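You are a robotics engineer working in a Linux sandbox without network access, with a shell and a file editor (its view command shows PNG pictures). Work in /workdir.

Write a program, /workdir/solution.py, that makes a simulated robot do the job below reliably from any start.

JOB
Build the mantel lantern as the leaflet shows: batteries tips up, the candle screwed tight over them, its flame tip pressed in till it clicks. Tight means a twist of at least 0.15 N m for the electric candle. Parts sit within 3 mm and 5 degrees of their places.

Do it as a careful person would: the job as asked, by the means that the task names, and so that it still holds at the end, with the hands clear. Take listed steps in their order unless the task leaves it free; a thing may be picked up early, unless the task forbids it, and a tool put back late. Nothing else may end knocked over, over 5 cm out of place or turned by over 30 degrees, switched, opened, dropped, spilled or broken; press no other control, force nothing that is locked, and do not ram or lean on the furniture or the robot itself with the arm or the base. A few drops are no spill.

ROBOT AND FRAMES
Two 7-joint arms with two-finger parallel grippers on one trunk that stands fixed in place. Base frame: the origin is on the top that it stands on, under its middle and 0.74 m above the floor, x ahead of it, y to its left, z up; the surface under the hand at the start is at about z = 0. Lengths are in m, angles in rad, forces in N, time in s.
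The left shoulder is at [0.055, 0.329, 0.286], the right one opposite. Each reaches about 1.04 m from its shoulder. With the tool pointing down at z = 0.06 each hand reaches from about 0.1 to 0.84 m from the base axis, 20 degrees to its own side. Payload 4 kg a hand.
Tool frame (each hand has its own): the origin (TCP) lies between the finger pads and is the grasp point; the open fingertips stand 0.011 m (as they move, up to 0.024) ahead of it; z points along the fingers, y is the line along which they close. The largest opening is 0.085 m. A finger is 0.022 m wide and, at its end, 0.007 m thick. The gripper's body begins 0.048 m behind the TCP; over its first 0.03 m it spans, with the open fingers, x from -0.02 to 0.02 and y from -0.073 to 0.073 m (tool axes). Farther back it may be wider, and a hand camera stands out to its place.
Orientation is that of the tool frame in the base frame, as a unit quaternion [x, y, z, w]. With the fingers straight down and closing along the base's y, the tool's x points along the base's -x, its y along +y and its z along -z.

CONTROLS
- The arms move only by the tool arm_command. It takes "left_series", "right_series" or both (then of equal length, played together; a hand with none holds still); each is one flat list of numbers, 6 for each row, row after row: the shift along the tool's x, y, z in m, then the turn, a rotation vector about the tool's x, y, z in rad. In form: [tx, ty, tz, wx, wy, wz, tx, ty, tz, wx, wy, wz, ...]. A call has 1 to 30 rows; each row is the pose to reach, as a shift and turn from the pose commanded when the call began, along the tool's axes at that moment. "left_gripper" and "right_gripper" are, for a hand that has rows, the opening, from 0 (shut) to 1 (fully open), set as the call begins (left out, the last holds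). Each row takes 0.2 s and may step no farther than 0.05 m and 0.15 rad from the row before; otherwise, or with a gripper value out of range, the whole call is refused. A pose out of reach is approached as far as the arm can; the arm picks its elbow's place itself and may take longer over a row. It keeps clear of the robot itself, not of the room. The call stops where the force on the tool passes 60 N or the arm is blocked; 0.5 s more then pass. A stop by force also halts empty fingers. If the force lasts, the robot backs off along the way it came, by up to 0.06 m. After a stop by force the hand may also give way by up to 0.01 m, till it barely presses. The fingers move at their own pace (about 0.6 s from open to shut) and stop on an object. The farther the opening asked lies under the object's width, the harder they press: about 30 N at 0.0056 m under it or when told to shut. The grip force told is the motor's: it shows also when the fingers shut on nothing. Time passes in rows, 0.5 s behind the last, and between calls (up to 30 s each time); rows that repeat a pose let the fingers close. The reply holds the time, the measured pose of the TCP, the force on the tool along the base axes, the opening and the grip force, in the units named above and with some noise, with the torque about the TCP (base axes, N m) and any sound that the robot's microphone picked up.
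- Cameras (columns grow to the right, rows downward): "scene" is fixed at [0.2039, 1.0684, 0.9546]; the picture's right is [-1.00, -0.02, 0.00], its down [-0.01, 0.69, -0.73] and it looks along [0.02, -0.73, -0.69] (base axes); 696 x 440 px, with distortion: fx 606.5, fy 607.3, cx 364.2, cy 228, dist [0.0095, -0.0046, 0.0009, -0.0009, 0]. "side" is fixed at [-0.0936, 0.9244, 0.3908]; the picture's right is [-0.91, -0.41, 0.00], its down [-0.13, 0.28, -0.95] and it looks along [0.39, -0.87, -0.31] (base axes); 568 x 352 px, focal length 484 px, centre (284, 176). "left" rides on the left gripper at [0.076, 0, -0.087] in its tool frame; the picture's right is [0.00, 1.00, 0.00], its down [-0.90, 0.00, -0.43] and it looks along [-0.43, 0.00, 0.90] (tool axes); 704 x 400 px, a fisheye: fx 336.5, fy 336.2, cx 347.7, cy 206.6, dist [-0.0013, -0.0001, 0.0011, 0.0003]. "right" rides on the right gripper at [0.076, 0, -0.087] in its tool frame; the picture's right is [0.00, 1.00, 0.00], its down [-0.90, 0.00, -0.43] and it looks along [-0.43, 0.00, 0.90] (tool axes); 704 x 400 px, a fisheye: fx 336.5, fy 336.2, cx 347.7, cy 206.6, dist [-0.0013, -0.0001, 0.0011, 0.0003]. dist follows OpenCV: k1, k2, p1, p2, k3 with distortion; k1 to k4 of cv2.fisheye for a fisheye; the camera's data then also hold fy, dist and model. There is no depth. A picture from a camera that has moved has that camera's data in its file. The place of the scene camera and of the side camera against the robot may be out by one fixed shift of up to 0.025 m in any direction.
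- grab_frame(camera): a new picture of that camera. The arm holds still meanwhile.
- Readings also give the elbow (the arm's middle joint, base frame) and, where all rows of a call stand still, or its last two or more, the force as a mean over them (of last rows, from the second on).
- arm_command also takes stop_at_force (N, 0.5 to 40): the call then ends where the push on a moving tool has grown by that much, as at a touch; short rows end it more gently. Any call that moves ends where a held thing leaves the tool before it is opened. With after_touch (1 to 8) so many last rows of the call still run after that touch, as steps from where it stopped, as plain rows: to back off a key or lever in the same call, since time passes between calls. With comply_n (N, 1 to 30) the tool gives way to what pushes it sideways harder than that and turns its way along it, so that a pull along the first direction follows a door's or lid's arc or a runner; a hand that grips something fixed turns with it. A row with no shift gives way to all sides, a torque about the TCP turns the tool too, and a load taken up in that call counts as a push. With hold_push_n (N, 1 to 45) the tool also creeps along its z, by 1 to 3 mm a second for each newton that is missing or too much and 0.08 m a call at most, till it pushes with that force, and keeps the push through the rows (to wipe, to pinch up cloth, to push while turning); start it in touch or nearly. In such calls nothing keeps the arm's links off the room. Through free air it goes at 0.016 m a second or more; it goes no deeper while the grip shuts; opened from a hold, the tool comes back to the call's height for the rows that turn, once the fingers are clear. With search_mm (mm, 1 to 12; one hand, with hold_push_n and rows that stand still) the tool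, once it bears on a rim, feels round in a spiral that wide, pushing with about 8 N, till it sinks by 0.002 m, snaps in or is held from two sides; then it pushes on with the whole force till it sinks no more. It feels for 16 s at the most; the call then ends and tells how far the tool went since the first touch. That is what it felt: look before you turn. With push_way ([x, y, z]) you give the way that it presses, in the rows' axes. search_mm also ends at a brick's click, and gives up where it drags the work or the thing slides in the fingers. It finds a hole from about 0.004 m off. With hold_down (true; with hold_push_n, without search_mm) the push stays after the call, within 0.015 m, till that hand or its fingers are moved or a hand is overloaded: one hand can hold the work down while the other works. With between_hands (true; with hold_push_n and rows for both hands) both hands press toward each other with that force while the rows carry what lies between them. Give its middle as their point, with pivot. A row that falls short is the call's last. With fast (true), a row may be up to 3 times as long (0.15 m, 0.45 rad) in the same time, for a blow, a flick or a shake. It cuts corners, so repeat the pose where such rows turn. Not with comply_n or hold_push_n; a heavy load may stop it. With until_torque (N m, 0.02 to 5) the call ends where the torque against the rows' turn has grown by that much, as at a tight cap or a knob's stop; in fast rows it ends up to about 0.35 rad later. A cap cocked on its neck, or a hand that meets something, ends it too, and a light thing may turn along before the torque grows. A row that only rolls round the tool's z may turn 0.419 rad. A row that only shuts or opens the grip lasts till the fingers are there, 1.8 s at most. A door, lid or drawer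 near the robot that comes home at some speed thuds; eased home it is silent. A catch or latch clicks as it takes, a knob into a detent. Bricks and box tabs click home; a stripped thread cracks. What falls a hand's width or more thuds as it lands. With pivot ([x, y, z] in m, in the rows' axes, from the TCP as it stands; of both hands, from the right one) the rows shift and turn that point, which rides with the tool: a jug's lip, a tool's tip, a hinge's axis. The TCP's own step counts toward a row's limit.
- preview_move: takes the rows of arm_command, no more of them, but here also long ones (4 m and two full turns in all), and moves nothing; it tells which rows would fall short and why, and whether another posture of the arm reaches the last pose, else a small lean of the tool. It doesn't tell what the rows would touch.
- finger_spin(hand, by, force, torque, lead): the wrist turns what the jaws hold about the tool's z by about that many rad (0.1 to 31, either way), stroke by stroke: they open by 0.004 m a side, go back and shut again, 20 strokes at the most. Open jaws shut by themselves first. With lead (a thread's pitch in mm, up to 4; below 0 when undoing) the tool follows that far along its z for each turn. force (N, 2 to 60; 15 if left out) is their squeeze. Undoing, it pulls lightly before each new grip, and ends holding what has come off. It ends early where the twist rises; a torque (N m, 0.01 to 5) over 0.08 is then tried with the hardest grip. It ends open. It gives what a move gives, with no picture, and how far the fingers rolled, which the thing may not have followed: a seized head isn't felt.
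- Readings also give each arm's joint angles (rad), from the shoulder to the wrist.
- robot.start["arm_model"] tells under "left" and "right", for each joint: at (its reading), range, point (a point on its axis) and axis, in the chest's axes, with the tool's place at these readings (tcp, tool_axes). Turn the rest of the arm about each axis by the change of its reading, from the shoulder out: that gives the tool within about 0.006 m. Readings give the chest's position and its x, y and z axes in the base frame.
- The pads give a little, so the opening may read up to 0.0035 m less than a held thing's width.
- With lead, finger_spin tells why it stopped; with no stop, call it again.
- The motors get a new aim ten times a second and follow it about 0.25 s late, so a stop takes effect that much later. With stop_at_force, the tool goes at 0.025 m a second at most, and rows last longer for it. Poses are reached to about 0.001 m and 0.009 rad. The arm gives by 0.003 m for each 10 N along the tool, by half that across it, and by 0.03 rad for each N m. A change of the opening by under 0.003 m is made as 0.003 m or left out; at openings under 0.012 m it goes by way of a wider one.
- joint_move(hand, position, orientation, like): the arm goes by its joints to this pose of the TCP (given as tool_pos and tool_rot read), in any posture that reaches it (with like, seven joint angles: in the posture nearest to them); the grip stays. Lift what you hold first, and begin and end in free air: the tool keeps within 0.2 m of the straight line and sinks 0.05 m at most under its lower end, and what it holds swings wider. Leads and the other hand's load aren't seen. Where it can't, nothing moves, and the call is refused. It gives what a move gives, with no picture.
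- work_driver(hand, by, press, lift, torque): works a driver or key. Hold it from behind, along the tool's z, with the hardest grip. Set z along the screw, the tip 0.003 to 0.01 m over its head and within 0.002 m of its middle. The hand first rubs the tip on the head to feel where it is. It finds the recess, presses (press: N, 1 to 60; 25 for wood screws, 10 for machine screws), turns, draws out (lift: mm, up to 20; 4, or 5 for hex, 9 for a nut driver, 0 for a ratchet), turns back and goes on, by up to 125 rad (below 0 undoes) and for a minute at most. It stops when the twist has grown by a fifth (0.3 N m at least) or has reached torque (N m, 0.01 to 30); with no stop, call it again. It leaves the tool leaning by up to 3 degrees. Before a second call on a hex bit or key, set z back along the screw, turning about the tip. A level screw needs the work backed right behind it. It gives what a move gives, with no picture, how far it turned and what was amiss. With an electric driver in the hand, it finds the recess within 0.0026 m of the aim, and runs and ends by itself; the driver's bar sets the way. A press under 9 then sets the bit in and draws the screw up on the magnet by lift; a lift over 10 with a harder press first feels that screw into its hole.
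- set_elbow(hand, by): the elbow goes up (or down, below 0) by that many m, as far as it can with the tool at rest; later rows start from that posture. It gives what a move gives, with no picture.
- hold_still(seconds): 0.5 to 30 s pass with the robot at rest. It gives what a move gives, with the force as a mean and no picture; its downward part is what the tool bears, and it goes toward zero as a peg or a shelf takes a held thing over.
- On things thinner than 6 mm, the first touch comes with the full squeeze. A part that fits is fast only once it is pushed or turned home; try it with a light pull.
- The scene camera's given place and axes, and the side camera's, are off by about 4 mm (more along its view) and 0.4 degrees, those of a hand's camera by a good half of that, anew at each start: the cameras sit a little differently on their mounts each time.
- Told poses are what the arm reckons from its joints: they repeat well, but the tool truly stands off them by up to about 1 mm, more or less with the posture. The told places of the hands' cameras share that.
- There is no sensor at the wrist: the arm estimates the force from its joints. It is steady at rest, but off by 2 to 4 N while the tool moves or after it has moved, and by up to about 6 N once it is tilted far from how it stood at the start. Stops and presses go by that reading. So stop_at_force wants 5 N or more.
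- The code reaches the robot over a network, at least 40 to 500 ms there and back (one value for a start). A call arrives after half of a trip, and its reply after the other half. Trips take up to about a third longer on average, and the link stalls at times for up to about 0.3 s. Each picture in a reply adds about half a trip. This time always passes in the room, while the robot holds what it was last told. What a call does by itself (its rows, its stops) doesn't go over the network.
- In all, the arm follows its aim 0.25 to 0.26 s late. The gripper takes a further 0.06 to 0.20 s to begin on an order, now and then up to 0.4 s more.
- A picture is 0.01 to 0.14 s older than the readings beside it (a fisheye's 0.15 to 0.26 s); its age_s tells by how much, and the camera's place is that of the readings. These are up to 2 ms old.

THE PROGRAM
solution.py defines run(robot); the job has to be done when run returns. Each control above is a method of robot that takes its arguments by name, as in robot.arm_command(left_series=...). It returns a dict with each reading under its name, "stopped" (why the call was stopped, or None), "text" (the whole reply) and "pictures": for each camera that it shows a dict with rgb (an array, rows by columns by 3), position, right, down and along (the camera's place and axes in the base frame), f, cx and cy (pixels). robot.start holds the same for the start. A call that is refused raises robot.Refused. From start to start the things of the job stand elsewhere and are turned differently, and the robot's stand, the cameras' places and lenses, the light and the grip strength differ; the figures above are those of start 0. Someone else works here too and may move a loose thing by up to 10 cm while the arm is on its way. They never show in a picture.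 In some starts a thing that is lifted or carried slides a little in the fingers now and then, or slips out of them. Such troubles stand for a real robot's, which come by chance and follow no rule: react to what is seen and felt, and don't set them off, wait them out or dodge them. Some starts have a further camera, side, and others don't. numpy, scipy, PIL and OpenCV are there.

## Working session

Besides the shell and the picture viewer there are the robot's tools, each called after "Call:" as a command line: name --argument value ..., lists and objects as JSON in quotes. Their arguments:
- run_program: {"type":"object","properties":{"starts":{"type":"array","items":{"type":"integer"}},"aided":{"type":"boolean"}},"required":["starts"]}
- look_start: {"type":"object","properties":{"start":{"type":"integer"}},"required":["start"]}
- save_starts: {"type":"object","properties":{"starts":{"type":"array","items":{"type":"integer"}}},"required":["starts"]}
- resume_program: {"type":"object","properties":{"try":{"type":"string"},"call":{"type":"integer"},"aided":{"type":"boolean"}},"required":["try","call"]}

Start 0 reads:
time: 0.0
left_tool_pos: [0.3628, 0.2829, 0.3427]
left_tool_rot: [0.0, 1.0, 0.0, 0.0]
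left_force: [0.0, 0.0, 0.0]
left_torque: [0.0, 0.0, 0.0]
left_grip_width: 0.0852
left_grasp_force: 0.1
left_joint angles: [-1.688, -0.358, -1.363, 1.728, -0.351, 1.496, -2.775]
left_elbow: [0.068, 0.177, 0.6779]
right_tool_pos: [0.3759, 0.0071, 0.2496]
right_tool_rot: [0.0, 1.0, 0.0, 0.0]
right_force: [0.0, 0.0, 0.0]
right_torque: [0.0, 0.0, 0.0]
right_grip_width: 0.0852
right_grasp_force: 0.1
right_joint angles: [0.78, 0.414, -0.052, 1.524, 0.023, 1.206, 2.307]
right_elbow: [0.184, -0.2148, 0.671]
chest position: [-0.0, -0.0, 0.2857]
chest axes: [[1.0, 0.0, 0.0], [0.0, 1.0, 0.0], [0.0, 0.0, 1.0]]
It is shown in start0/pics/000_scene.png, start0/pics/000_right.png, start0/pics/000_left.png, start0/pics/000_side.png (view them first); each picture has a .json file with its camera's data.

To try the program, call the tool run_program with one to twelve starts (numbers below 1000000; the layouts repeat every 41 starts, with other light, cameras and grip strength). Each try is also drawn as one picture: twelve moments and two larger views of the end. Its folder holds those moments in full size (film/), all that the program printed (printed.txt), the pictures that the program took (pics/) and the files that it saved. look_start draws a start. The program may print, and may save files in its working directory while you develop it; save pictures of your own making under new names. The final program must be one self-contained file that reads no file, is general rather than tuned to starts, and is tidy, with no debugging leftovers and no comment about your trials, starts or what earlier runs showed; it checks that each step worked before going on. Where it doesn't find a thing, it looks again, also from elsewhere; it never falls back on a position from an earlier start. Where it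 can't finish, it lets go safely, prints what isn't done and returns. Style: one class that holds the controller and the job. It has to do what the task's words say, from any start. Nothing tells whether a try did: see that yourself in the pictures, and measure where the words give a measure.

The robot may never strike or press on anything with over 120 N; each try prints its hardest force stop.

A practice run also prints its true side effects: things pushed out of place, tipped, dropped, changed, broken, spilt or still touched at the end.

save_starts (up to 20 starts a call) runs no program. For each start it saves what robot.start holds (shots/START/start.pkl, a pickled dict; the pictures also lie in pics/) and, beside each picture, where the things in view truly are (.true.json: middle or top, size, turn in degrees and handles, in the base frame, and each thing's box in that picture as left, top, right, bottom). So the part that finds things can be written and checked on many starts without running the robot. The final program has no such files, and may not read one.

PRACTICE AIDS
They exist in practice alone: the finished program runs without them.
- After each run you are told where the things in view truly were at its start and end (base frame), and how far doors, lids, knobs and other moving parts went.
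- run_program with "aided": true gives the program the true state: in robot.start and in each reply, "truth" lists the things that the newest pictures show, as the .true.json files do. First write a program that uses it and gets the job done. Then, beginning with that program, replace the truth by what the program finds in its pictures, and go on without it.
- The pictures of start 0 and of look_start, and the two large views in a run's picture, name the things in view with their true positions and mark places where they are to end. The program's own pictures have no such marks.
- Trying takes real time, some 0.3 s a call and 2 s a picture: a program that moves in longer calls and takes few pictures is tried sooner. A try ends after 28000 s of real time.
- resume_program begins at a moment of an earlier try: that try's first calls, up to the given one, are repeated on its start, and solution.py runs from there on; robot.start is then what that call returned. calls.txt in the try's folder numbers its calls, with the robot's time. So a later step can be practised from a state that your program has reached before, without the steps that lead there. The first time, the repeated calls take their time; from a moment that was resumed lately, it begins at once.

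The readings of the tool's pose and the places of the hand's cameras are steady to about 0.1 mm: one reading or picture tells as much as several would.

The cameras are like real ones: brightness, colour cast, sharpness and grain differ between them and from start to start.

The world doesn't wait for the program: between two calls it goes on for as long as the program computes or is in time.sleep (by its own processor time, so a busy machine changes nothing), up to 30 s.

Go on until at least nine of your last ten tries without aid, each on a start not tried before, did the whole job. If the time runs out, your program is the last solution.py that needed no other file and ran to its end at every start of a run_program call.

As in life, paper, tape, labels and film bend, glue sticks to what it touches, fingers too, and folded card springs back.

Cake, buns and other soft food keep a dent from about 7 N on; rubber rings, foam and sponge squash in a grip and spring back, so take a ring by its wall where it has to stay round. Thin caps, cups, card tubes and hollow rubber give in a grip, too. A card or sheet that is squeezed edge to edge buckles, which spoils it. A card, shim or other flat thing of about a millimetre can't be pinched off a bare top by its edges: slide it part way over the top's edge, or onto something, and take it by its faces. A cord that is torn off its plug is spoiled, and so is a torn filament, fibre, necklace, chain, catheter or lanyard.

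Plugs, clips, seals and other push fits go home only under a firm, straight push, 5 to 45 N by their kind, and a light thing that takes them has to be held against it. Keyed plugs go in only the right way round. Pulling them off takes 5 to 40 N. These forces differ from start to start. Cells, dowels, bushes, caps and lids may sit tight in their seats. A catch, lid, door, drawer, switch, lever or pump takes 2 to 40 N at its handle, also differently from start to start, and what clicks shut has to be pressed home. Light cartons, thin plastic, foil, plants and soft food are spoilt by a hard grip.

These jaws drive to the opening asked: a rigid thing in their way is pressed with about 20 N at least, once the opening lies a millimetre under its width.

```bash
cd /workdir; ls -laR . | head -60; nproc; free -g; python3 -c "import cv2, numpy, scipy; print(cv2.__version__, numpy.__version__, scipy.__version__)"
```

```text
.:
total 16
drwxr-xr-x  4 agent agent 4096 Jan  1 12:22 .
drwxr-xr-x 22 root  root  4096 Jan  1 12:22 ..
drwxr-xr-x  2 agent agent 4096 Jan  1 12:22 pics
drwxr-xr-x  3 agent agent 4096 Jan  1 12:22 start0

./pics:
total 8
drwxr-xr-x 2 agent agent 4096 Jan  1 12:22 .
drwxr-xr-x 4 agent agent 4096 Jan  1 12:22 ..

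./start0:
total 12
drwxr-xr-x 3 agent agent 4096 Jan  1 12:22 .
drwxr-xr-x 4 agent agent 4096 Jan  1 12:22 ..
drwxr-xr-x 2 agent agent 4096 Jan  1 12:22 pics

./start0/pics:
total 1500
drwxr-xr-x 2 agent agent   4096 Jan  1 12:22 .
drwxr-xr-x 3 agent agent   4096 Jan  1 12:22 ..
-rw-r--r-- 1 agent agent    260 Jan  1  1970 000_left.json
-rw-r--r-- 1 agent agent 347722 Jan  1  1970 000_left.png
-rw-r--r-- 1 agent agent    272 Jan  1  1970 000_right.json
-rw-r--r-- 1 agent agent 407248 Jan  1  1970 000_right.png
-rw-r--r-- 1 agent agent    277 Jan  1  1970 000_scene.json
-rw-r--r-- 1 agent agent 440324 Jan  1  1970 000_scene.png
-rw-r--r-- 1 agent agent    200 Jan  1  1970 000_side.json
-rw-r--r-- 1 agent agent 310166 Jan  1  1970 000_side.png
2
               total        used        free      shared  buff/cache   available
Mem:               3           0           3           0           0           3
Swap:              0           0           0
4.12.0 2.3.5 1.16.1
```

View /workdir/start0/pics/000_scene.png

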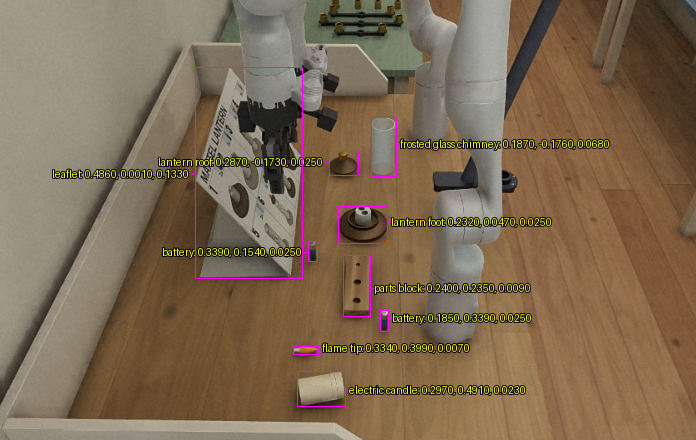

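View /workdir/start0/pics/000_right.png

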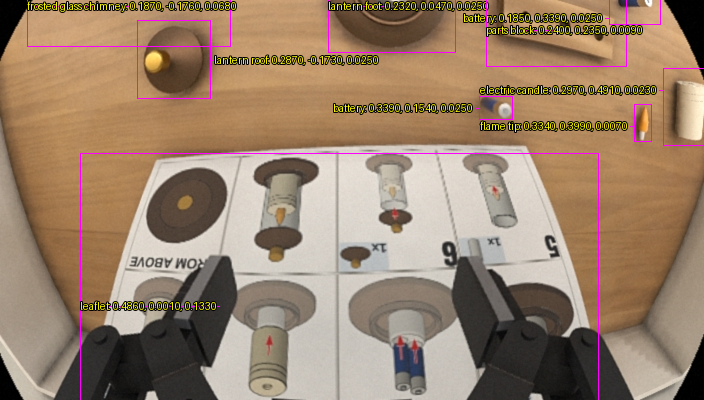

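View /workdir/start0/pics/000_left.png

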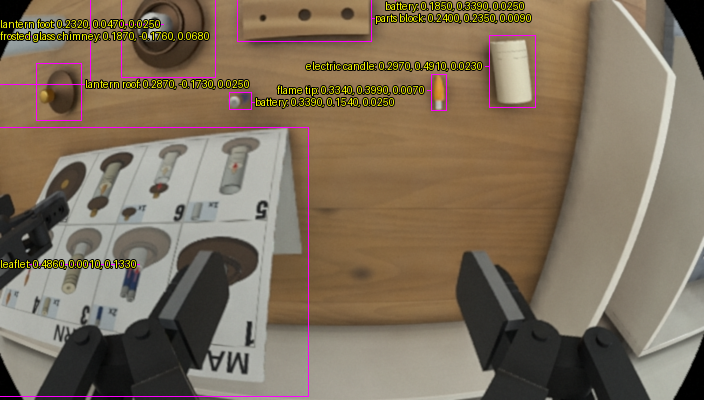

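View /workdir/start0/pics/000_side.png

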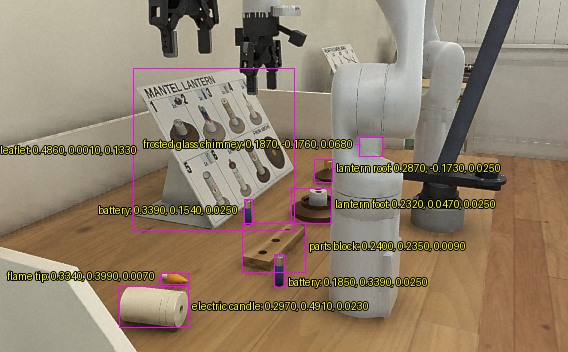

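Call:
save_starts --starts '[0,1,2,3,4,5,6,7,8,9,10,11,12,13,14,15,16,17,18,19]'

```text
shots/0: start.pkl, pics/000_scene.true.json, pics/000_right.true.json, pics/000_left.true.json, pics/000_side.true.json
shots/1: start.pkl, pics/000_scene.true.json, pics/000_right.true.json, pics/000_left.true.json, pics/000_side.true.json
shots/2: start.pkl, pics/000_scene.true.json, pics/000_right.true.json, pics/000_left.true.json, pics/000_side.true.json
shots/3: start.pkl, pics/000_scene.true.json, pics/000_right.true.json, pics/000_left.true.json, pics/000_side.true.json
shots/4: start.pkl, pics/000_scene.true.json, pics/000_right.true.json, pics/000_left.true.json, pics/000_side.true.json
shots/5: start.pkl, pics/000_scene.true.json, pics/000_right.true.json, pics/000_left.true.json, pics/000_side.true.json
shots/6: start.pkl, pics/000_scene.true.json, pics/000_right.true.json, pics/000_left.true.json, pics/000_side.true.json
shots/7: start.pkl, pics/000_scene.true.json, pics/000_right.true.json, pics/000_left.true.json, pics/000_side.true.json
shots/8: start.pkl, pics/000_scene.true.json, pics/000_right.true.json, pics/000_left.true.json, pics/000_side.true.json
shots/9: start.pkl, pics/000_scene.true.json, pics/000_right.true.json, pics/000_left.true.json, pics/000_side.true.json
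shots/10: start.pkl, pics/000_scene.true.json, pics/000_right.true.json, pics/000_left.true.json, pics/000_side.true.json
shots/11: start.pkl, pics/000_scene.true.json, pics/000_right.true.json, pics/000_left.true.json, pics/000_side.true.json
shots/12: start.pkl, pics/000_scene.true.json, pics/000_right.true.json, pics/000_left.true.json, pics/000_side.true.json
shots/13: start.pkl, pics/000_scene.true.json, pics/000_right.true.json, pics/000_left.true.json, pics/000_side.true.json
shots/14: start.pkl, pics/000_scene.true.json, pics/000_right.true.json, pics/000_left.true.json, pics/000_side.true.json
shots/15: start.pkl, pics/000_scene.true.json, pics/000_right.true.json, pics/000_left.true.json, pics/000_side.true.json
shots/16: start.pkl, pics/000_scene.true.json, pics/000_right.true.json, pics/000_left.true.json, pics/000_side.true.json
shots/17: start.pkl, pics/000_scene.true.json, pics/000_right.true.json, pics/000_left.true.json, pics/000_side.true.json
shots/18: start.pkl, pics/000_scene.true.json, pics/000_right.true.json, pics/000_left.true.json, pics/000_side.true.json
shots/19: start.pkl, pics/000_scene.true.json, pics/000_right.true.json, pics/000_left.true.json, pics/000_side.true.json
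```

```bash
cd /workdir; cat start0/pics/*.json; ls shots shots/0 shots/0/pics
```

```text
{"position": [0.2862, 0.2831, 0.4295], "right": [-0.0, 1.0, 0.0], "down": [0.902, -0.0, 0.4317], "along": [0.4317, -0.0, -0.902], "f": 336.5, "cx": 347.7, "cy": 206.6, "fy": 336.2, "dist": [-0.0013, -0.0001, 0.0011, 0.0003], "model": "fisheye", "age_s": 0.236}{"position": [0.2994, 0.0067, 0.336], "right": [-0.0003, 1.0, -0.0001], "down": [0.9024, 0.0003, 0.4311], "along": [0.4311, 0.0001, -0.9024], "f": 336.5, "cx": 347.7, "cy": 206.6, "fy": 336.2, "dist": [-0.0013, -0.0001, 0.0011, 0.0003], "model": "fisheye", "age_s": 0.214}{"position": [0.2039, 1.0684, 0.9546], "right": [-0.9998, -0.0215, 0.0], "down": [-0.0147, 0.6852, -0.7282], "along": [0.0156, -0.728, -0.6854], "f": 606.5, "cx": 364.2, "cy": 228.0, "fy": 607.3, "dist": [0.0095, -0.0046, 0.0009, -0.0009, 0], "model": "radial", "age_s": 0.103}{"position": [-0.0936, 0.9244, 0.3908], "right": [-0.9108, -0.4128, 0.0], "down": [-0.1275, 0.2814, -0.9511], "along": [0.3926, -0.8663, -0.3089], "f": 483.6, "cx": 284.0, "cy": 176.0, "age_s": 0.105}shots:
0
1
10
11
12
13
14
15
16
17
18
19
2
3
4
5
6
7
8
9

shots/0:
pics
start.pkl

shots/0/pics:
000_left.json
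000_left.png
000_left.true.json
000_right.json
000_right.png
000_right.true.json
000_scene.json
000_scene.png
000_scene.true.json
000_side.json
000_side.png
000_side.true.json
```

```bash
cd /workdir; python3 -c "
import json,pickle
print(json.dumps(json.load(open('shots/0/pics/000_scene.true.json')),indent=0)[:6000].replace('\n',' '))
s=pickle.load(open('shots/0/start.pkl','rb'))
for k,v in s.items():
    if k=='pictures':
        for c,p in v.items(): print(c,{a:(b if a!='rgb' else b.shape) for a,b in p.items()})
    else: print(k,v)
"
```

```text
{ "time_s": 0.0, "things": [ { "name": "lantern foot", "centre": [ 0.232, 0.047, 0.025 ], "size": [ 0.112, 0.112, 0.05 ], "yaw": -64.0, "tilt": 0, "foot_top_z": [ 0.0, 0.05 ], "box": [ 338, 206, 387, 243 ] }, { "name": "battery", "centre": [ 0.185, 0.339, 0.025 ], "size": [ 0.014, 0.014, 0.05 ], "yaw": 109.0, "tilt": 0, "foot_top_z": [ 0.0, 0.05 ], "box": [ 380, 310, 388, 331 ] }, { "name": "battery", "centre": [ 0.339, 0.154, 0.025 ], "size": [ 0.014, 0.014, 0.05 ], "yaw": -171.0, "tilt": 0, "foot_top_z": [ 0.0, 0.05 ], "box": [ 308, 241, 317, 261 ] }, { "name": "frosted glass chimney", "centre": [ 0.187, -0.176, 0.068 ], "size": [ 0.059, 0.059, 0.135 ], "yaw": -12.0, "tilt": 0, "foot_top_z": [ 0.0, 0.135 ], "box": [ 371, 117, 396, 176 ] }, { "name": "lantern roof", "centre": [ 0.287, -0.173, 0.025 ], "size": [ 0.072, 0.072, 0.05 ], "yaw": 106.0, "tilt": 0, "foot_top_z": [ 0.0, 0.05 ], "box": [ 329, 151, 358, 175 ] }, { "name": "electric candle", "centre": [ 0.297, 0.491, 0.023 ], "size": [ 0.046, 0.046, 0.076 ], "yaw": 13.0, "tilt": 90, "foot_top_z": [ 0.0, 0.046 ], "box": [ 297, 371, 345, 406 ] }, { "name": "flame tip", "centre": [ 0.334, 0.399, 0.007 ], "size": [ 0.014, 0.014, 0.045 ], "yaw": 98.0, "tilt": 91, "foot_top_z":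 [ -0.001, 0.016 ], "box": [ 293, 346, 318, 354 ] }, { "name": "leaflet", "centre": [ 0.486, 0.001, 0.133 ], "size": [ 0.42, 0.193, 0.265 ], "yaw": -88.0, "tilt": 0, "foot_top_z": [ 0.0, 0.265 ], "box": [ 195, 67, 302, 278 ] }, { "name": "parts block", "centre": [ 0.24, 0.235, 0.009 ], "size": [ 0.15, 0.05, 0.018 ], "yaw": -90.0, "tilt": 0, "foot_top_z": [ 0.0, 0.018 ], "box": [ 343, 255, 370, 316 ] } ] }
stopped None
text time: 0.0
left_tool_pos: [0.3628, 0.2829, 0.3427]
left_tool_rot: [0.0, 1.0, 0.0, 0.0]
left_force: [0.0, 0.0, 0.0]
left_torque: [0.0, 0.0, 0.0]
left_grip_width: 0.0852
left_grasp_force: 0.1
left_joint angles: [-1.688, -0.358, -1.363, 1.728, -0.351, 1.496, -2.775]
left_elbow: [0.068, 0.177, 0.6779]
right_tool_pos: [0.3759, 0.0071, 0.2496]
right_tool_rot: [0.0, 1.0, 0.0, 0.0]
right_force: [0.0, 0.0, 0.0]
right_torque: [0.0, 0.0, 0.0]
right_grip_width: 0.0852
right_grasp_force: 0.1
right_joint angles: [0.78, 0.414, -0.052, 1.524, 0.023, 1.206, 2.307]
right_elbow: [0.184, -0.2148, 0.671]
chest position: [-0.0, -0.0, 0.2857]
chest axes: [[1.0, 0.0, 0.0], [0.0, 1.0, 0.0], [0.0, 0.0, 1.0]]
time 0.0
left_tool_pos [0.3628, 0.2829, 0.3427]
left_tool_rot [0.0, 1.0, 0.0, 0.0]
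left_force [0.0, 0.0, 0.0]
left_torque [0.0, 0.0, 0.0]
left_grip_width 0.0852
left_grasp_force 0.1
left_joint angles [-1.688, -0.358, -1.363, 1.728, -0.351, 1.496, -2.775]
left_elbow [0.068, 0.177, 0.6779]
right_tool_pos [0.3759, 0.0071, 0.2496]
right_tool_rot [0.0, 1.0, 0.0, 0.0]
right_force [0.0, 0.0, 0.0]
right_torque [0.0, 0.0, 0.0]
right_grip_width 0.0852
right_grasp_force 0.1
right_joint angles [0.78, 0.414, -0.052, 1.524, 0.023, 1.206, 2.307]
right_elbow [0.184, -0.2148, 0.671]
chest position [-0.0, -0.0, 0.2857]
chest axes [[1.0, 0.0, 0.0], [0.0, 1.0, 0.0], [0.0, 0.0, 1.0]]
scene {'position': array([0.2039, 1.0684, 0.9546]), 'right': array([-0.9998, -0.0215,  0.    ]), 'down': array([-0.0147,  0.6852, -0.7282]), 'along': array([ 0.0156, -0.728 , -0.6854]), 'f': 606.5, 'cx': 364.2, 'cy': 228.0, 'fy': 607.3, 'dist': array([ 0.0095, -0.0046,  0.0009, -0.0009,  0.    ]), 'model': 'radial', 'age_s': 0.103, 'rgb': (440, 696, 3)}
right {'position': array([0.2994, 0.0067, 0.336 ]), 'right': array([-3.e-04,  1.e+00, -1.e-04]), 'down': array([9.024e-01, 3.000e-04, 4.311e-01]), 'along': array([ 4.311e-01,  1.000e-04, -9.024e-01]), 'f': 336.5, 'cx': 347.7, 'cy': 206.6, 'fy': 336.2, 'dist': array([-0.0013, -0.0001,  0.0011,  0.0003]), 'model': 'fisheye', 'age_s': 0.214, 'rgb': (400, 704, 3)}
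left {'position': array([0.2862, 0.2831, 0.4295]), 'right': array([-0.,  1.,  0.]), 'down': array([ 0.902 , -0.    ,  0.4317]), 'along': array([ 0.4317, -0.    , -0.902 ]), 'f': 336.5, 'cx': 347.7, 'cy': 206.6, 'fy': 336.2, 'dist': array([-0.0013, -0.0001,  0.0011,  0.0003]), 'model': 'fisheye', 'age_s': 0.236, 'rgb': (400, 704, 3)}
side {'position': array([-0.0936,  0.9244,  0.3908]), 'right': array([-0.9108, -0.4128,  0.    ]), 'down': array([-0.1275,  0.2814, -0.9511]), 'along': array([ 0.3926, -0.8663, -0.3089]), 'f': 483.6, 'cx': 284.0, 'cy': 176.0, 'age_s': 0.105, 'rgb': (352, 568, 3)}
arm_model {'left': {'at': [-1.68843, -0.35762, -1.3631, 1.72718, -0.35064, 1.49557, -2.77525], 'range': [[-3.05433, 3.05433], [-2.19911, 2.19911], [-3.05433, 3.05433], [0.03491, 2.53073], [-3.05433, 3.05433], [-2.04204, 2.04204], [-3.05433, 3.05433]], 'point': [[0.06, 0.33, -0.1283], [0.0547, 0.3294, 0.0], [0.057, 0.2555, 0.1971], [0.0676, 0.1767, 0.392], [0.2637, 0.2455, 0.3743], [0.3624, 0.2831, 0.3664], [0.3625, 0.283, 0.1989]], 'axis': [[0.0, 0.0, -1.0], [-0.9931, -0.1173, 0.0], [0.0411, -0.3477, 0.9367], [-0.3123, 0.886, 0.3426], [0.9311, 0.3571, -0.0746], [-0.3581, 0.9337, 0.0], [0.0006, 0.0002, -1.0]], 'slides': [False, False, False, False, False, False, False], 'tcp': [0.3626, 0.283, 0.0569], 'tool_axes': [[-1.0, 0.0001, -0.0006], [0.0001, 1.0, 0.0002], [0.0006, 0.0002, -1.0]]}, 'right': {'at': [0.77981, 0.41364, -0.05166, 1.52315, 0.02217, 1.2055, 2.30663], 'range': [[-3.05433, 3.05433], [-2.19911, 2.19911], [-3.05433, 3.05433], [0.03491, 2.53073], [-3.05433, 3.05433], [-2.04204, 2.04204], [-3.05433, 3.05433]], 'point': [[0.06, -0.33, -0.1283], [0.0638, -0.3338, 0.0], [0.1284, -0.2789, 0.1927], [0.1838, -0.2151, 0.3855], [0.3098, -0.0665, 0.3111], [0.376, 0.007, 0.2733], [0.3759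, 0.0071, 0.1058]], 'axis': [[0.0, 0.0, 1.0], [-0.7031, 0.7111, 0.0], [-0.2858, -0.2826, -0.9157], [-0.7358, 0.6769, 0.0208], [-0.6268, -0.6924, 0.3573], [-0.7413, 0.6712, 0.0001], [0.0002, 0.0, 1.0]], 'slides': [False, False, False, False, False, False, False], 'tcp': [0.3759, 0.0071, -0.0362], 'tool_axes': [[-1.0, -0.0001, 0.0002], [-0.0001, 1.0, 0.0], [-0.0002, 0.0, -1.0]]}}
```

Call:
save_starts --starts '[20,21,22,23,24,25,26,27,28,29]'

```text
shots/20: start.pkl, pics/000_scene.true.json, pics/000_right.true.json, pics/000_left.true.json, pics/000_side.true.json
shots/21: start.pkl, pics/000_scene.true.json, pics/000_right.true.json, pics/000_left.true.json, pics/000_side.true.json
shots/22: start.pkl, pics/000_scene.true.json, pics/000_right.true.json, pics/000_left.true.json, pics/000_side.true.json
shots/23: start.pkl, pics/000_scene.true.json, pics/000_right.true.json, pics/000_left.true.json, pics/000_side.true.json
shots/24: start.pkl, pics/000_scene.true.json, pics/000_right.true.json, pics/000_left.true.json, pics/000_side.true.json
shots/25: start.pkl, pics/000_scene.true.json, pics/000_right.true.json, pics/000_left.true.json, pics/000_side.true.json
shots/26: start.pkl, pics/000_scene.true.json, pics/000_right.true.json, pics/000_left.true.json, pics/000_side.true.json
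shots/27: start.pkl, pics/000_scene.true.json, pics/000_right.true.json, pics/000_left.true.json, pics/000_side.true.json
shots/28: start.pkl, pics/000_scene.true.json, pics/000_right.true.json, pics/000_left.true.json, pics/000_side.true.json
shots/29: start.pkl, pics/000_scene.true.json, pics/000_right.true.json, pics/000_left.true.json, pics/000_side.true.json
```

```bash
cd /workdir; cat > summ.py <<'E'
import json,pickle,glob,sys
for i in range(30):
    s=pickle.load(open(f'shots/{i}/start.pkl','rb'))
    th={}
    for f in glob.glob(f'shots/{i}/pics/*.true.json'):
        for t in json.load(open(f))['things']:
            th[(t['name'],tuple(t['centre']))]=t
    print('==',i,list(s['pictures']),'L',s['left_tool_pos'],'R',s['right_tool_pos'], 'chest',s['chest position'])
    print('   '+'; '.join(f"{k[0].split()[-1]} {t['centre'][0]:.3f},{t['centre'][1]:.3f},{t['centre'][2]:.3f} y{t['yaw']:.0f} t{t['tilt']}" for k,t in sorted(th.items())))
    if len(sys.argv)>1: print('   '+'; '.join(f"{k[0].split()[-1]} {t['size']}" for k,t in sorted(th.items())))
E
python3 summ.py 1
```

```text
== 0 ['scene', 'right', 'left', 'side'] L [0.3628, 0.2829, 0.3427] R [0.3759, 0.0071, 0.2496] chest [-0.0, -0.0, 0.2857]
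   battery 0.185,0.339,0.025 y109 t0; battery 0.339,0.154,0.025 y-171 t0; candle 0.297,0.491,0.023 y13 t90; tip 0.334,0.399,0.007 y98 t91; chimney 0.187,-0.176,0.068 y-12 t0; foot 0.232,0.047,0.025 y-64 t0; roof 0.287,-0.173,0.025 y106 t0; leaflet 0.486,0.001,0.133 y-88 t0; block 0.240,0.235,0.009 y-90 t0
   battery [0.014, 0.014, 0.05]; battery [0.014, 0.014, 0.05]; candle [0.046, 0.046, 0.076]; tip [0.014, 0.014, 0.045]; chimney [0.059, 0.059, 0.135]; foot [0.112, 0.112, 0.05]; roof [0.072, 0.072, 0.05]; leaflet [0.42, 0.193, 0.265]; block [0.15, 0.05, 0.018]
== 1 ['scene', 'right', 'left', 'side'] L [0.5087, 0.2942, 0.2615] R [0.5346, -0.0927, 0.2625] chest [-0.0, -0.0001, 0.2858]
   battery 0.670,0.109,0.007 y-4 t90; battery 0.826,-0.089,0.025 y-136 t0; candle 0.639,0.218,0.023 y-163 t90; tip 0.291,0.140,0.007 y132 t91; chimney 0.347,-0.060,0.068 y142 t0; foot 0.429,0.123,0.025 y5 t0; roof 0.191,0.138,0.025 y22 t0; leaflet 0.473,-0.287,0.133 y-180 t0; block 0.638,0.052,0.009 y152 t0
   battery [0.014, 0.014, 0.05]; battery [0.014, 0.014, 0.05]; candle [0.046, 0.046, 0.076]; tip [0.014, 0.014, 0.045]; chimney [0.059, 0.059, 0.135]; foot [0.112, 0.112, 0.05]; roof [0.072, 0.072, 0.05]; leaflet [0.42, 0.193, 0.265]; block [0.15, 0.05, 0.018]
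== 2 ['scene', 'right', 'left', 'side'] L [0.4534, -0.0783, 0.3334] R [0.3978, -0.6167, 0.3144] chest [0.0001, -0.0, 0.2859]
   battery 0.087,-0.018,0.025 y87 t0; battery 0.151,-0.292,0.025 y-92 t0; candle 0.293,0.216,0.023 y122 t90; tip 0.138,-0.182,0.007 y-95 t91; chimney 0.381,-0.431,0.068 y151 t0; foot 0.331,-0.157,0.025 y144 t0; roof 0.269,-0.332,0.025 y173 t0; leaflet 0.563,-0.208,0.133 y-88 t0; block 0.240,0.035,0.009 y-90 t0
   battery [0.014, 0.014, 0.05]; battery [0.014, 0.014, 0.05]; candle [0.046, 0.046, 0.076]; tip [0.014, 0.014, 0.045]; chimney [0.059, 0.059, 0.135]; foot [0.112, 0.112, 0.05]; roof [0.072, 0.072, 0.05]; leaflet [0.42, 0.193, 0.265]; block [0.15, 0.05, 0.018]
== 3 ['scene', 'right', 'left', 'side'] L [0.4168, 0.1923, 0.304] R [0.4323, -0.1571, 0.3278] chest [0.0001, -0.0001, 0.2856]
   battery 0.556,-0.091,0.025 y149 t0; battery 0.659,-0.103,0.025 y7 t0; candle 0.848,0.075,0.023 y160 t90; tip 0.676,0.159,0.007 y47 t91; chimney 0.308,0.240,0.068 y27 t0; foot 0.441,0.017,0.025 y-166 t0; roof 0.297,-0.021,0.025 y21 t0; leaflet 0.509,-0.264,0.133 y171 t0; block 0.635,0.060,0.009 y-180 t0
   battery [0.014, 0.014, 0.05]; battery [0.014, 0.014, 0.05]; candle [0.046, 0.046, 0.076]; tip [0.014, 0.014, 0.045]; chimney [0.059, 0.059, 0.135]; foot [0.112, 0.112, 0.05]; roof [0.072, 0.072, 0.05]; leaflet [0.42, 0.193, 0.265]; block [0.15, 0.05, 0.018]
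== 4 ['scene', 'right', 'left', 'side'] L [0.4307, 0.1615, 0.3172] R [0.4273, -0.1705, 0.2585] chest [0.0, -0.0001, 0.2856]
   battery 0.553,-0.031,0.025 y-61 t0; battery 0.760,-0.063,0.025 y175 t0; candle 0.574,0.276,0.023 y-103 t90; tip 0.629,-0.043,0.007 y-4 t91; chimney 0.061,0.168,0.068 y24 t0; foot 0.448,-0.013,0.025 y-99 t0; roof 0.284,0.025,0.025 y-122 t0; leaflet 0.520,-0.277,0.133 y164 t0; block 0.635,0.060,0.009 y-180 t0
   battery [0.014, 0.014, 0.05]; battery [0.014, 0.014, 0.05]; candle [0.046, 0.046, 0.076]; tip [0.014, 0.014, 0.045]; chimney [0.059, 0.059, 0.135]; foot [0.112, 0.112, 0.05]; roof [0.072, 0.072, 0.05]; leaflet [0.42, 0.193, 0.265]; block [0.15, 0.05, 0.018]
== 5 ['scene', 'right', 'left', 'side'] L [0.4503, 0.0945, 0.2504] R [0.3651, -0.2807, 0.3423] chest [-0.0001, -0.0, 0.2858]
   battery 0.286,-0.157,0.025 y-154 t0; battery 0.291,0.015,0.025 y-47 t0; candle 0.082,-0.076,0.023 y-104 t90; tip 0.559,0.008,0.007 y106 t91; chimney 0.684,0.023,0.068 y-20 t0; foot 0.467,-0.119,0.025 y-2 t0; roof 0.590,-0.242,0.025 y167 t0; leaflet 0.552,0.247,0.133 y-9 t0; block 0.265,-0.060,0.009 y0 t0
   battery [0.014, 0.014, 0.05]; battery [0.014, 0.014, 0.05]; candle [0.046, 0.046, 0.076]; tip [0.014, 0.014, 0.045]; chimney [0.059, 0.059, 0.135]; foot [0.112, 0.112, 0.05]; roof [0.072, 0.072, 0.05]; leaflet [0.42, 0.193, 0.265]; block [0.15, 0.05, 0.018]
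== 6 ['scene', 'right', 'left', 'side'] L [0.4187, 0.1897, 0.3427] R [0.4818, -0.2512, 0.305] chest [0.0001, 0.0, 0.2859]
   battery 0.376,0.269,0.025 y-142 t0; battery 0.408,0.124,0.025 y-176 t0; candle 0.316,0.393,0.023 y-153 t90; tip 0.295,0.178,0.007 y-58 t91; chimney 0.240,-0.235,0.068 y-51 t0; foot 0.260,-0.038,0.025 y158 t0; roof 0.377,-0.242,0.025 y63 t0; leaflet 0.563,0.008,0.133 y-85 t0; block 0.240,0.185,0.009 y-90 t0
   battery [0.014, 0.014, 0.05]; battery [0.014, 0.014, 0.05]; candle [0.046, 0.046, 0.076]; tip [0.014, 0.014, 0.045]; chimney [0.059, 0.059, 0.135]; foot [0.112, 0.112, 0.05]; roof [0.072, 0.072, 0.05]; leaflet [0.42, 0.193, 0.265]; block [0.15, 0.05, 0.018]
== 7 ['scene', 'right', 'left', 'side'] L [0.365, 0.0906, 0.3447] R [0.4639, -0.2831, 0.2643] chest [-0.0003, -0.0001, 0.286]
   battery 0.101,-0.145,0.025 y-40 t0; battery 0.146,0.099,0.025 y-22 t0; candle 0.140,-0.024,0.023 y-137 t90; tip 0.196,0.165,0.007 y-4 t91; chimney 0.307,-0.435,0.068 y30 t0; foot 0.282,-0.135,0.025 y47 t0; roof 0.136,-0.217,0.025 y-102 t0; leaflet 0.553,-0.268,0.133 y-110 t0; block 0.240,0.035,0.009 y-90 t0
   battery [0.014, 0.014, 0.05]; battery [0.014, 0.014, 0.05]; candle [0.046, 0.046, 0.076]; tip [0.014, 0.014, 0.045]; chimney [0.059, 0.059, 0.135]; foot [0.112, 0.112, 0.05]; roof [0.072, 0.072, 0.05]; leaflet [0.42, 0.193, 0.265]; block [0.15, 0.05, 0.018]
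== 8 ['scene', 'right', 'left', 'side'] L [0.448, 0.1035, 0.2773] R [0.457, -0.2943, 0.3348] chest [-0.0, 0.0, 0.2858]
   battery 0.153,0.080,0.025 y74 t0; battery 0.228,0.018,0.025 y42 t0; candle 0.140,-0.168,0.023 y-167 t90; tip 0.365,-0.123,0.007 y-12 t91; chimney 0.638,0.055,0.068 y141 t0; foot 0.487,-0.077,0.025 y-65 t0; roof 0.657,-0.169,0.025 y159 t0; leaflet 0.508,0.274,0.133 y15 t0; block 0.281,-0.146,0.009 y9 t0
   battery [0.014, 0.014, 0.05]; battery [0.014, 0.014, 0.05]; candle [0.046, 0.046, 0.076]; tip [0.014, 0.014, 0.045]; chimney [0.059, 0.059, 0.135]; foot [0.112, 0.112, 0.05]; roof [0.072, 0.072, 0.05]; leaflet [0.42, 0.193, 0.265]; block [0.15, 0.05, 0.018]
== 9 ['scene', 'right', 'left', 'side'] L [0.4393, 0.1358, 0.2777] R [0.4807, -0.253, 0.2609] chest [-0.0, 0.0001, 0.2858]
   battery 0.082,0.072,0.025 y-10 t0; battery 0.475,0.010,0.025 y57 t0; candle 0.307,0.024,0.023 y40 t90; tip 0.593,0.018,0.007 y122 t91; chimney 0.680,0.021,0.068 y31 t0; foot 0.460,-0.084,0.025 y77 t0; roof 0.692,-0.080,0.025 y-162 t0; leaflet 0.387,0.245,0.133 y18 t0; block 0.265,-0.060,0.009 y0 t0
   battery [0.014, 0.014, 0.05]; battery [0.014, 0.014, 0.05]; candle [0.046, 0.046, 0.076]; tip [0.014, 0.014, 0.045]; chimney [0.059, 0.059, 0.135]; foot [0.112, 0.112, 0.05]; roof [0.072, 0.072, 0.05]; leaflet [0.42, 0.193, 0.265]; block [0.15, 0.05, 0.018]
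== 10 ['scene', 'right', 'left', 'side'] L [0.5393, 0.0661, 0.305] R [0.474, -0.3724, 0.2697] chest [-0.0, 0.0001, 0.2857]
   battery 0.140,0.055,0.025 y-159 t0; battery 0.164,0.162,0.025 y12 t0; candle 0.363,0.162,0.023 y-21 t90; tip 0.335,-0.214,0.007 y-56 t91; chimney 0.061,-0.131,0.068 y44 t0; foot 0.263,-0.065,0.025 y-18 t0; roof 0.397,-0.314,0.025 y-78 t0; leaflet 0.572,-0.120,0.133 y-90 t0; block 0.240,0.135,0.009 y-90 t0
   battery [0.014, 0.014, 0.05]; battery [0.014, 0.014, 0.05]; candle [0.046, 0.046, 0.076]; tip [0.014, 0.014, 0.045]; chimney [0.059, 0.059, 0.135]; foot [0.112, 0.112, 0.05]; roof [0.072, 0.072, 0.05]; leaflet [0.42, 0.193, 0.265]; block [0.15, 0.05, 0.018]
== 11 ['scene', 'right', 'left', 'side'] L [0.4285, 0.1664, 0.3526] R [0.421, -0.1857, 0.2829] chest [-0.0, -0.0001, 0.2858]
   battery 0.288,-0.079,0.025 y25 t0; battery 0.729,-0.060,0.025 y-61 t0; candle 0.847,0.112,0.023 y136 t90; tip 0.678,0.150,0.007 y10 t91; chimney 0.235,0.139,0.068 y62 t0; foot 0.467,-0.022,0.025 y14 t0; roof 0.388,0.109,0.025 y-80 t0; leaflet 0.486,-0.278,0.133 y180 t0; block 0.635,0.060,0.009 y-180 t0
   battery [0.014, 0.014, 0.05]; battery [0.014, 0.014, 0.05]; candle [0.046, 0.046, 0.076]; tip [0.014, 0.014, 0.045]; chimney [0.059, 0.059, 0.135]; foot [0.112, 0.112, 0.05]; roof [0.072, 0.072, 0.05]; leaflet [0.42, 0.193, 0.265]; block [0.15, 0.05, 0.018]
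== 12 ['scene', 'right', 'left', 'side'] L [0.4343, 0.1519, 0.2548] R [0.4635, -0.2843, 0.3305] chest [-0.0003, 0.0001, 0.2858]
   battery 0.155,-0.118,0.025 y145 t0; battery 0.163,0.211,0.025 y-99 t0; candle 0.256,0.346,0.023 y89 t90; tip 0.249,0.051,0.007 y-162 t91; chimney 0.284,-0.393,0.068 y15 t0; foot 0.291,-0.062,0.025 y8 t0; roof 0.172,-0.220,0.025 y-126 t0; leaflet 0.553,-0.119,0.133 y-106 t0; block 0.279,0.155,0.009 y-84 t0
   battery [0.014, 0.014, 0.05]; battery [0.014, 0.014, 0.05]; candle [0.046, 0.046, 0.076]; tip [0.014, 0.014, 0.045]; chimney [0.059, 0.059, 0.135]; foot [0.112, 0.112, 0.05]; roof [0.072, 0.072, 0.05]; leaflet [0.42, 0.193, 0.265]; block [0.15, 0.05, 0.018]
== 13 ['scene', 'right', 'left', 'side'] L [0.4552, 0.0662, 0.2721] R [0.5221, -0.3982, 0.3203] chest [0.0001, -0.0002, 0.2858]
   battery 0.288,-0.031,0.025 y78 t0; battery 0.405,0.048,0.025 y50 t0; candle 0.254,0.195,0.023 y-158 t90; tip 0.300,0.159,0.007 y-134 t91; chimney 0.146,-0.426,0.068 y-171 t0; foot 0.219,-0.135,0.025 y152 t0; roof 0.238,-0.282,0.025 y26 t0; leaflet 0.512,-0.282,0.133 y-106 t0; block 0.240,0.035,0.009 y-90 t0
   battery [0.014, 0.014, 0.05]; battery [0.014, 0.014, 0.05]; candle [0.046, 0.046, 0.076]; tip [0.014, 0.014, 0.045]; chimney [0.059, 0.059, 0.135]; foot [0.112, 0.112, 0.05]; roof [0.072, 0.072, 0.05]; leaflet [0.42, 0.193, 0.265]; block [0.15, 0.05, 0.018]
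== 14 ['scene', 'right', 'left', 'side'] L [0.3999, 0.2276, 0.3283] R [0.4371, -0.1418, 0.333] chest [-0.0, 0.0001, 0.2858]
   battery 0.366,0.024,0.025 y-65 t0; battery 0.614,0.153,0.025 y65 t0; candle 0.811,0.028,0.023 y-95 t90; tip 0.707,0.129,0.007 y116 t91; chimney 0.165,0.123,0.068 y-93 t0; foot 0.459,0.038,0.025 y-77 t0; roof 0.587,-0.104,0.025 y103 t0; leaflet 0.417,-0.266,0.133 y179 t0; block 0.635,0.060,0.009 y180 t0
   battery [0.014, 0.014, 0.05]; battery [0.014, 0.014, 0.05]; candle [0.046, 0.046, 0.076]; tip [0.014, 0.014, 0.045]; chimney [0.059, 0.059, 0.135]; foot [0.112, 0.112, 0.05]; roof [0.072, 0.072, 0.05]; leaflet [0.42, 0.193, 0.265]; block [0.15, 0.05, 0.018]
== 15 ['scene', 'right', 'left', 'side'] L [0.4415, 0.129, 0.2848] R [0.4639, -0.2831, 0.256] chest [-0.0, 0.0001, 0.2858]
   battery 0.348,0.025,0.025 y139 t0; battery 0.443,0.014,0.025 y114 t0; candle 0.298,-0.185,0.023 y117 t90; tip 0.313,0.023,0.007 y-139 t91; chimney 0.745,-0.142,0.068 y139 t0; foot 0.501,-0.148,0.025 y94 t0; roof 0.691,-0.016,0.025 y4 t0; leaflet 0.375,0.210,0.133 y6 t0; block 0.265,-0.060,0.009 y0 t0
   battery [0.014, 0.014, 0.05]; battery [0.014, 0.014, 0.05]; candle [0.046, 0.046, 0.076]; tip [0.014, 0.014, 0.045]; chimney [0.059, 0.059, 0.135]; foot [0.112, 0.112, 0.05]; roof [0.072, 0.072, 0.05]; leaflet [0.42, 0.193, 0.265]; block [0.15, 0.05, 0.018]
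== 16 ['scene', 'right', 'left', 'side'] L [0.4527, 0.0799, 0.3331] R [0.4059, -0.2166, 0.3517] chest [0.0, 0.0001, 0.2858]
   battery 0.146,-0.091,0.025 y171 t0; battery 0.394,-0.119,0.025 y-138 t0; candle 0.287,0.029,0.023 y-159 t90; tip 0.156,-0.019,0.007 y-106 t91; chimney 0.719,0.081,0.068 y117 t0; foot 0.485,-0.031,0.025 y3 t0; roof 0.627,-0.136,0.025 y-173 t0; leaflet 0.521,0.261,0.133 y-4 t0; block 0.265,-0.060,0.009 y0 t0
   battery [0.014, 0.014, 0.05]; battery [0.014, 0.014, 0.05]; candle [0.046, 0.046, 0.076]; tip [0.014, 0.014, 0.045]; chimney [0.059, 0.059, 0.135]; foot [0.112, 0.112, 0.05]; roof [0.072, 0.072, 0.05]; leaflet [0.42, 0.193, 0.265]; block [0.15, 0.05, 0.018]
== 17 ['scene', 'right', 'left', 'side'] L [0.3666, 0.0851, 0.3419] R [0.4909, -0.322, 0.2685] chest [0.0, -0.0002, 0.2857]
   battery 0.112,-0.043,0.025 y21 t0; battery 0.392,-0.210,0.025 y107 t0; candle 0.290,0.010,0.023 y80 t90; tip 0.324,-0.060,0.007 y-36 t91; chimney 0.605,-0.020,0.068 y28 t0; foot 0.478,0.019,0.025 y-105 t0; roof 0.680,-0.154,0.025 y-113 t0; leaflet 0.524,0.244,0.133 y9 t0; block 0.234,-0.054,0.009 y-5 t0
   battery [0.014, 0.014, 0.05]; battery [0.014, 0.014, 0.05]; candle [0.046, 0.046, 0.076]; tip [0.014, 0.014, 0.045]; chimney [0.059, 0.059, 0.135]; foot [0.112, 0.112, 0.05]; roof [0.072, 0.072, 0.05]; leaflet [0.42, 0.193, 0.265]; block [0.15, 0.05, 0.018]
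== 18 ['scene', 'right', 'left', 'side'] L [0.4346, 0.1502, 0.283] R [0.4259, -0.1736, 0.2639] chest [0.0, 0.0, 0.2858]
   battery 0.521,0.038,0.025 y-32 t0; battery 0.535,0.075,0.025 y81 t0; candle 0.809,-0.016,0.023 y-3 t90; tip 0.554,-0.017,0.007 y85 t91; chimney 0.235,0.200,0.068 y27 t0; foot 0.410,-0.031,0.025 y-91 t0; roof 0.378,0.084,0.025 y176 t0; leaflet 0.411,-0.261,0.133 y-171 t0; block 0.635,0.060,0.009 y180 t0
   battery [0.014, 0.014, 0.05]; battery [0.014, 0.014, 0.05]; candle [0.046, 0.046, 0.076]; tip [0.014, 0.014, 0.045]; chimney [0.059, 0.059, 0.135]; foot [0.112, 0.112, 0.05]; roof [0.072, 0.072, 0.05]; leaflet [0.42, 0.193, 0.265]; block [0.15, 0.05, 0.018]
== 19 ['scene', 'right', 'left', 'side'] L [0.4361, 0.1473, 0.328] R [0.4041, -0.2196, 0.3498] chest [-0.0001, -0.0001, 0.2857]
   battery 0.169,0.163,0.025 y-143 t0; battery 0.246,0.022,0.025 y85 t0; candle 0.211,0.354,0.023 y146 t90; tip 0.143,-0.148,0.007 y117 t91; chimney 0.387,-0.310,0.068 y-171 t0; foot 0.311,-0.135,0.025 y-127 t0; roof 0.358,0.141,0.025 y-5 t0; leaflet 0.571,-0.154,0.133 y-84 t0; block 0.240,0.135,0.009 y-90 t0
   battery [0.014, 0.014, 0.05]; battery [0.014, 0.014, 0.05]; candle [0.046, 0.046, 0.076]; tip [0.014, 0.014, 0.045]; chimney [0.059, 0.059, 0.135]; foot [0.112, 0.112, 0.05]; roof [0.072, 0.072, 0.05]; leaflet [0.42, 0.193, 0.265]; block [0.15, 0.05, 0.018]
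== 20 ['scene', 'right', 'left', 'side'] L [0.3761, 0.0025, 0.3527] R [0.4502, -0.4252, 0.2479] chest [0.0, 0.0001, 0.2857]
   battery 0.143,-0.149,0.025 y-129 t0; battery 0.344,-0.065,0.025 y94 t0; candle 0.146,-0.042,0.023 y-2 t90; tip 0.211,0.240,0.007 y156 t91; chimney 0.294,-0.410,0.068 y64 t0; foot 0.308,-0.161,0.025 y-109 t0; roof 0.216,-0.300,0.025 y-25 t0; leaflet 0.549,-0.195,0.133 y-85 t0; block 0.240,0.035,0.009 y-90 t0
   battery [0.014, 0.014, 0.05]; battery [0.014, 0.014, 0.05]; candle [0.046, 0.046, 0.076]; tip [0.014, 0.014, 0.045]; chimney [0.059, 0.059, 0.135]; foot [0.112, 0.112, 0.05]; roof [0.072, 0.072, 0.05]; leaflet [0.42, 0.193, 0.265]; block [0.15, 0.05, 0.018]
== 21 ['scene', 'right', 'left', 'side'] L [0.4215, 0.1841, 0.3109] R [0.4322, -0.1574, 0.2939] chest [0.0, -0.0, 0.2859]
   battery 0.578,0.204,0.025 y-80 t0; battery 0.656,0.003,0.025 y73 t0; candle 0.760,0.068,0.023 y112 t90; tip 0.660,-0.042,0.007 y31 t91; chimney 0.454,0.173,0.068 y148 t0; foot 0.565,-0.038,0.025 y89 t0; roof 0.385,0.033,0.025 y-144 t0; leaflet 0.511,-0.252,0.133 y170 t0; block 0.635,0.060,0.009 y-180 t0
   battery [0.014, 0.014, 0.05]; battery [0.014, 0.014, 0.05]; candle [0.046, 0.046, 0.076]; tip [0.014, 0.014, 0.045]; chimney [0.059, 0.059, 0.135]; foot [0.112, 0.112, 0.05]; roof [0.072, 0.072, 0.05]; leaflet [0.42, 0.193, 0.265]; block [0.15, 0.05, 0.018]
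== 22 ['scene', 'right', 'left', 'side'] L [0.5418, 0.0351, 0.3318] R [0.4689, -0.4077, 0.3212] chest [-0.0001, 0.0001, 0.2857]
   battery 0.060,0.145,0.025 y-140 t0; battery 0.125,-0.054,0.025 y-104 t0; candle 0.323,0.267,0.023 y-107 t90; tip 0.270,0.052,0.007 y166 t91; chimney 0.221,-0.365,0.068 y61 t0; foot 0.240,-0.094,0.025 y32 t0; roof 0.051,-0.169,0.025 y-90 t0; leaflet 0.472,-0.199,0.133 y-82 t0
   battery [0.014, 0.014, 0.05]; battery [0.014, 0.014, 0.05]; candle [0.046, 0.046, 0.076]; tip [0.014, 0.014, 0.045]; chimney [0.059, 0.059, 0.135]; foot [0.112, 0.112, 0.05]; roof [0.072, 0.072, 0.05]; leaflet [0.42, 0.193, 0.265]
== 23 ['scene', 'right', 'left', 'side'] L [0.452, 0.0852, 0.3304] R [0.3837, -0.3849, 0.3135] chest [-0.0001, -0.0, 0.2858]
   battery 0.142,-0.023,0.025 y-109 t0; battery 0.357,-0.267,0.025 y23 t0; candle 0.240,0.052,0.023 y48 t90; tip 0.122,-0.118,0.007 y-55 t91; chimney 0.551,0.039,0.068 y-161 t0; foot 0.425,-0.066,0.025 y68 t0; roof 0.608,-0.070,0.025 y-147 t0; leaflet 0.539,0.238,0.133 y13 t0; block 0.265,-0.060,0.009 y0 t0
   battery [0.014, 0.014, 0.05]; battery [0.014, 0.014, 0.05]; candle [0.046, 0.046, 0.076]; tip [0.014, 0.014, 0.045]; chimney [0.059, 0.059, 0.135]; foot [0.112, 0.112, 0.05]; roof [0.072, 0.072, 0.05]; leaflet [0.42, 0.193, 0.265]; block [0.15, 0.05, 0.018]
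== 24 ['scene', 'right', 'left', 'side'] L [0.4461, 0.1101, 0.33] R [0.4783, -0.2577, 0.2581] chest [-0.0, 0.0001, 0.2857]
   battery 0.169,-0.018,0.025 y63 t0; battery 0.425,0.026,0.025 y-58 t0; candle 0.072,-0.119,0.023 y39 t90; tip 0.117,0.016,0.007 y-169 t91; chimney 0.640,0.006,0.068 y58 t0; foot 0.484,-0.096,0.025 y-98 t0; roof 0.610,-0.222,0.025 y77 t0; leaflet 0.568,0.197,0.133 y9 t0; block 0.265,-0.060,0.009 y0 t0
   battery [0.014, 0.014, 0.05]; battery [0.014, 0.014, 0.05]; candle [0.046, 0.046, 0.076]; tip [0.014, 0.014, 0.045]; chimney [0.059, 0.059, 0.135]; foot [0.112, 0.112, 0.05]; roof [0.072, 0.072, 0.05]; leaflet [0.42, 0.193, 0.265]; block [0.15, 0.05, 0.018]
== 25 ['scene', 'right', 'left', 'side'] L [0.4328, 0.1553, 0.319] R [0.4733, -0.2654, 0.2634] chest [0.0, -0.0002, 0.2857]
   battery 0.376,-0.041,0.025 y170 t0; battery 0.442,-0.060,0.025 y-103 t0; candle 0.328,0.023,0.023 y86 t90; tip 0.615,-0.162,0.007 y177 t91; chimney 0.758,-0.065,0.068 y18 t0; foot 0.599,0.059,0.025 y-174 t0; roof 0.534,-0.074,0.025 y116 t0; leaflet 0.468,0.277,0.133 y9 t0; block 0.265,-0.060,0.009 y0 t0
   battery [0.014, 0.014, 0.05]; battery [0.014, 0.014, 0.05]; candle [0.046, 0.046, 0.076]; tip [0.014, 0.014, 0.045]; chimney [0.059, 0.059, 0.135]; foot [0.112, 0.112, 0.05]; roof [0.072, 0.072, 0.05]; leaflet [0.42, 0.193, 0.265]; block [0.15, 0.05, 0.018]
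== 26 ['scene', 'right', 'left', 'side'] L [0.4202, 0.1856, 0.2912] R [0.4119, -0.2044, 0.3387] chest [-0.0, 0.0001, 0.2859]
   battery 0.502,0.073,0.025 y4 t0; battery 0.510,-0.026,0.025 y64 t0; candle 0.750,0.108,0.023 y-87 t90; tip 0.789,-0.023,0.007 y53 t91; chimney 0.107,0.020,0.068 y43 t0; foot 0.399,-0.022,0.025 y-140 t0; roof 0.250,0.031,0.025 y-157 t0; leaflet 0.461,-0.275,0.133 y175 t0; block 0.635,0.060,0.009 y180 t0
   battery [0.014, 0.014, 0.05]; battery [0.014, 0.014, 0.05]; candle [0.046, 0.046, 0.076]; tip [0.014, 0.014, 0.045]; chimney [0.059, 0.059, 0.135]; foot [0.112, 0.112, 0.05]; roof [0.072, 0.072, 0.05]; leaflet [0.42, 0.193, 0.265]; block [0.15, 0.05, 0.018]
== 27 ['scene', 'right', 'left', 'side'] L [0.4438, 0.12, 0.3155] R [0.4574, -0.2933, 0.2622] chest [-0.0, -0.0, 0.2858]
   battery 0.190,0.014,0.025 y62 t0; battery 0.571,-0.070,0.025 y-46 t0; candle 0.255,0.067,0.023 y68 t90; tip 0.468,-0.141,0.007 y-116 t91; chimney 0.849,-0.109,0.068 y-112 t0; foot 0.637,-0.168,0.025 y-87 t0; roof 0.577,0.008,0.025 y149 t0; leaflet 0.497,0.281,0.133 y-6 t0; block 0.265,-0.060,0.009 y0 t0
   battery [0.014, 0.014, 0.05]; battery [0.014, 0.014, 0.05]; candle [0.046, 0.046, 0.076]; tip [0.014, 0.014, 0.045]; chimney [0.059, 0.059, 0.135]; foot [0.112, 0.112, 0.05]; roof [0.072, 0.072, 0.05]; leaflet [0.42, 0.193, 0.265]; block [0.15, 0.05, 0.018]
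== 28 ['scene', 'right', 'left', 'side'] L [0.3752, -0.0275, 0.278] R [0.4129, -0.4399, 0.3397] chest [0.0001, -0.0, 0.2856]
   battery 0.119,0.168,0.025 y-73 t0; battery 0.408,0.264,0.025 y-66 t0; candle 0.028,0.117,0.023 y144 t90; tip 0.265,-0.219,0.007 y-70 t91; chimney 0.360,-0.258,0.068 y1 t0; foot 0.218,-0.345,0.025 y103 t0; roof 0.233,-0.122,0.025 y0 t0; leaflet 0.562,-0.267,0.133 y-101 t0; block 0.240,0.035,0.009 y-90 t0
   battery [0.014, 0.014, 0.05]; battery [0.014, 0.014, 0.05]; candle [0.046, 0.046, 0.076]; tip [0.014, 0.014, 0.045]; chimney [0.059, 0.059, 0.135]; foot [0.112, 0.112, 0.05]; roof [0.072, 0.072, 0.05]; leaflet [0.42, 0.193, 0.265]; block [0.15, 0.05, 0.018]
== 29 ['scene', 'right', 'left', 'side'] L [0.3869, 0.2484, 0.336] R [0.4436, -0.1178, 0.2505] chest [0.0001, 0.0, 0.2859]
   battery 0.504,-0.002,0.025 y-68 t0; battery 0.556,-0.039,0.025 y-166 t0; candle 0.761,0.145,0.023 y121 t90; tip 0.703,-0.013,0.007 y113 t91; chimney 0.183,-0.007,0.068 y4 t0; foot 0.473,0.101,0.025 y-175 t0; roof 0.284,0.073,0.025 y-87 t0; leaflet 0.455,-0.234,0.133 y166 t0; block 0.635,0.060,0.009 y180 t0
   battery [0.014, 0.014, 0.05]; battery [0.014, 0.014, 0.05]; candle [0.046, 0.046, 0.076]; tip [0.014, 0.014, 0.045]; chimney [0.059, 0.059, 0.135]; foot [0.112, 0.112, 0.05]; roof [0.072, 0.072, 0.05]; leaflet [0.42, 0.193, 0.265]; block [0.15, 0.05, 0.018]
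```

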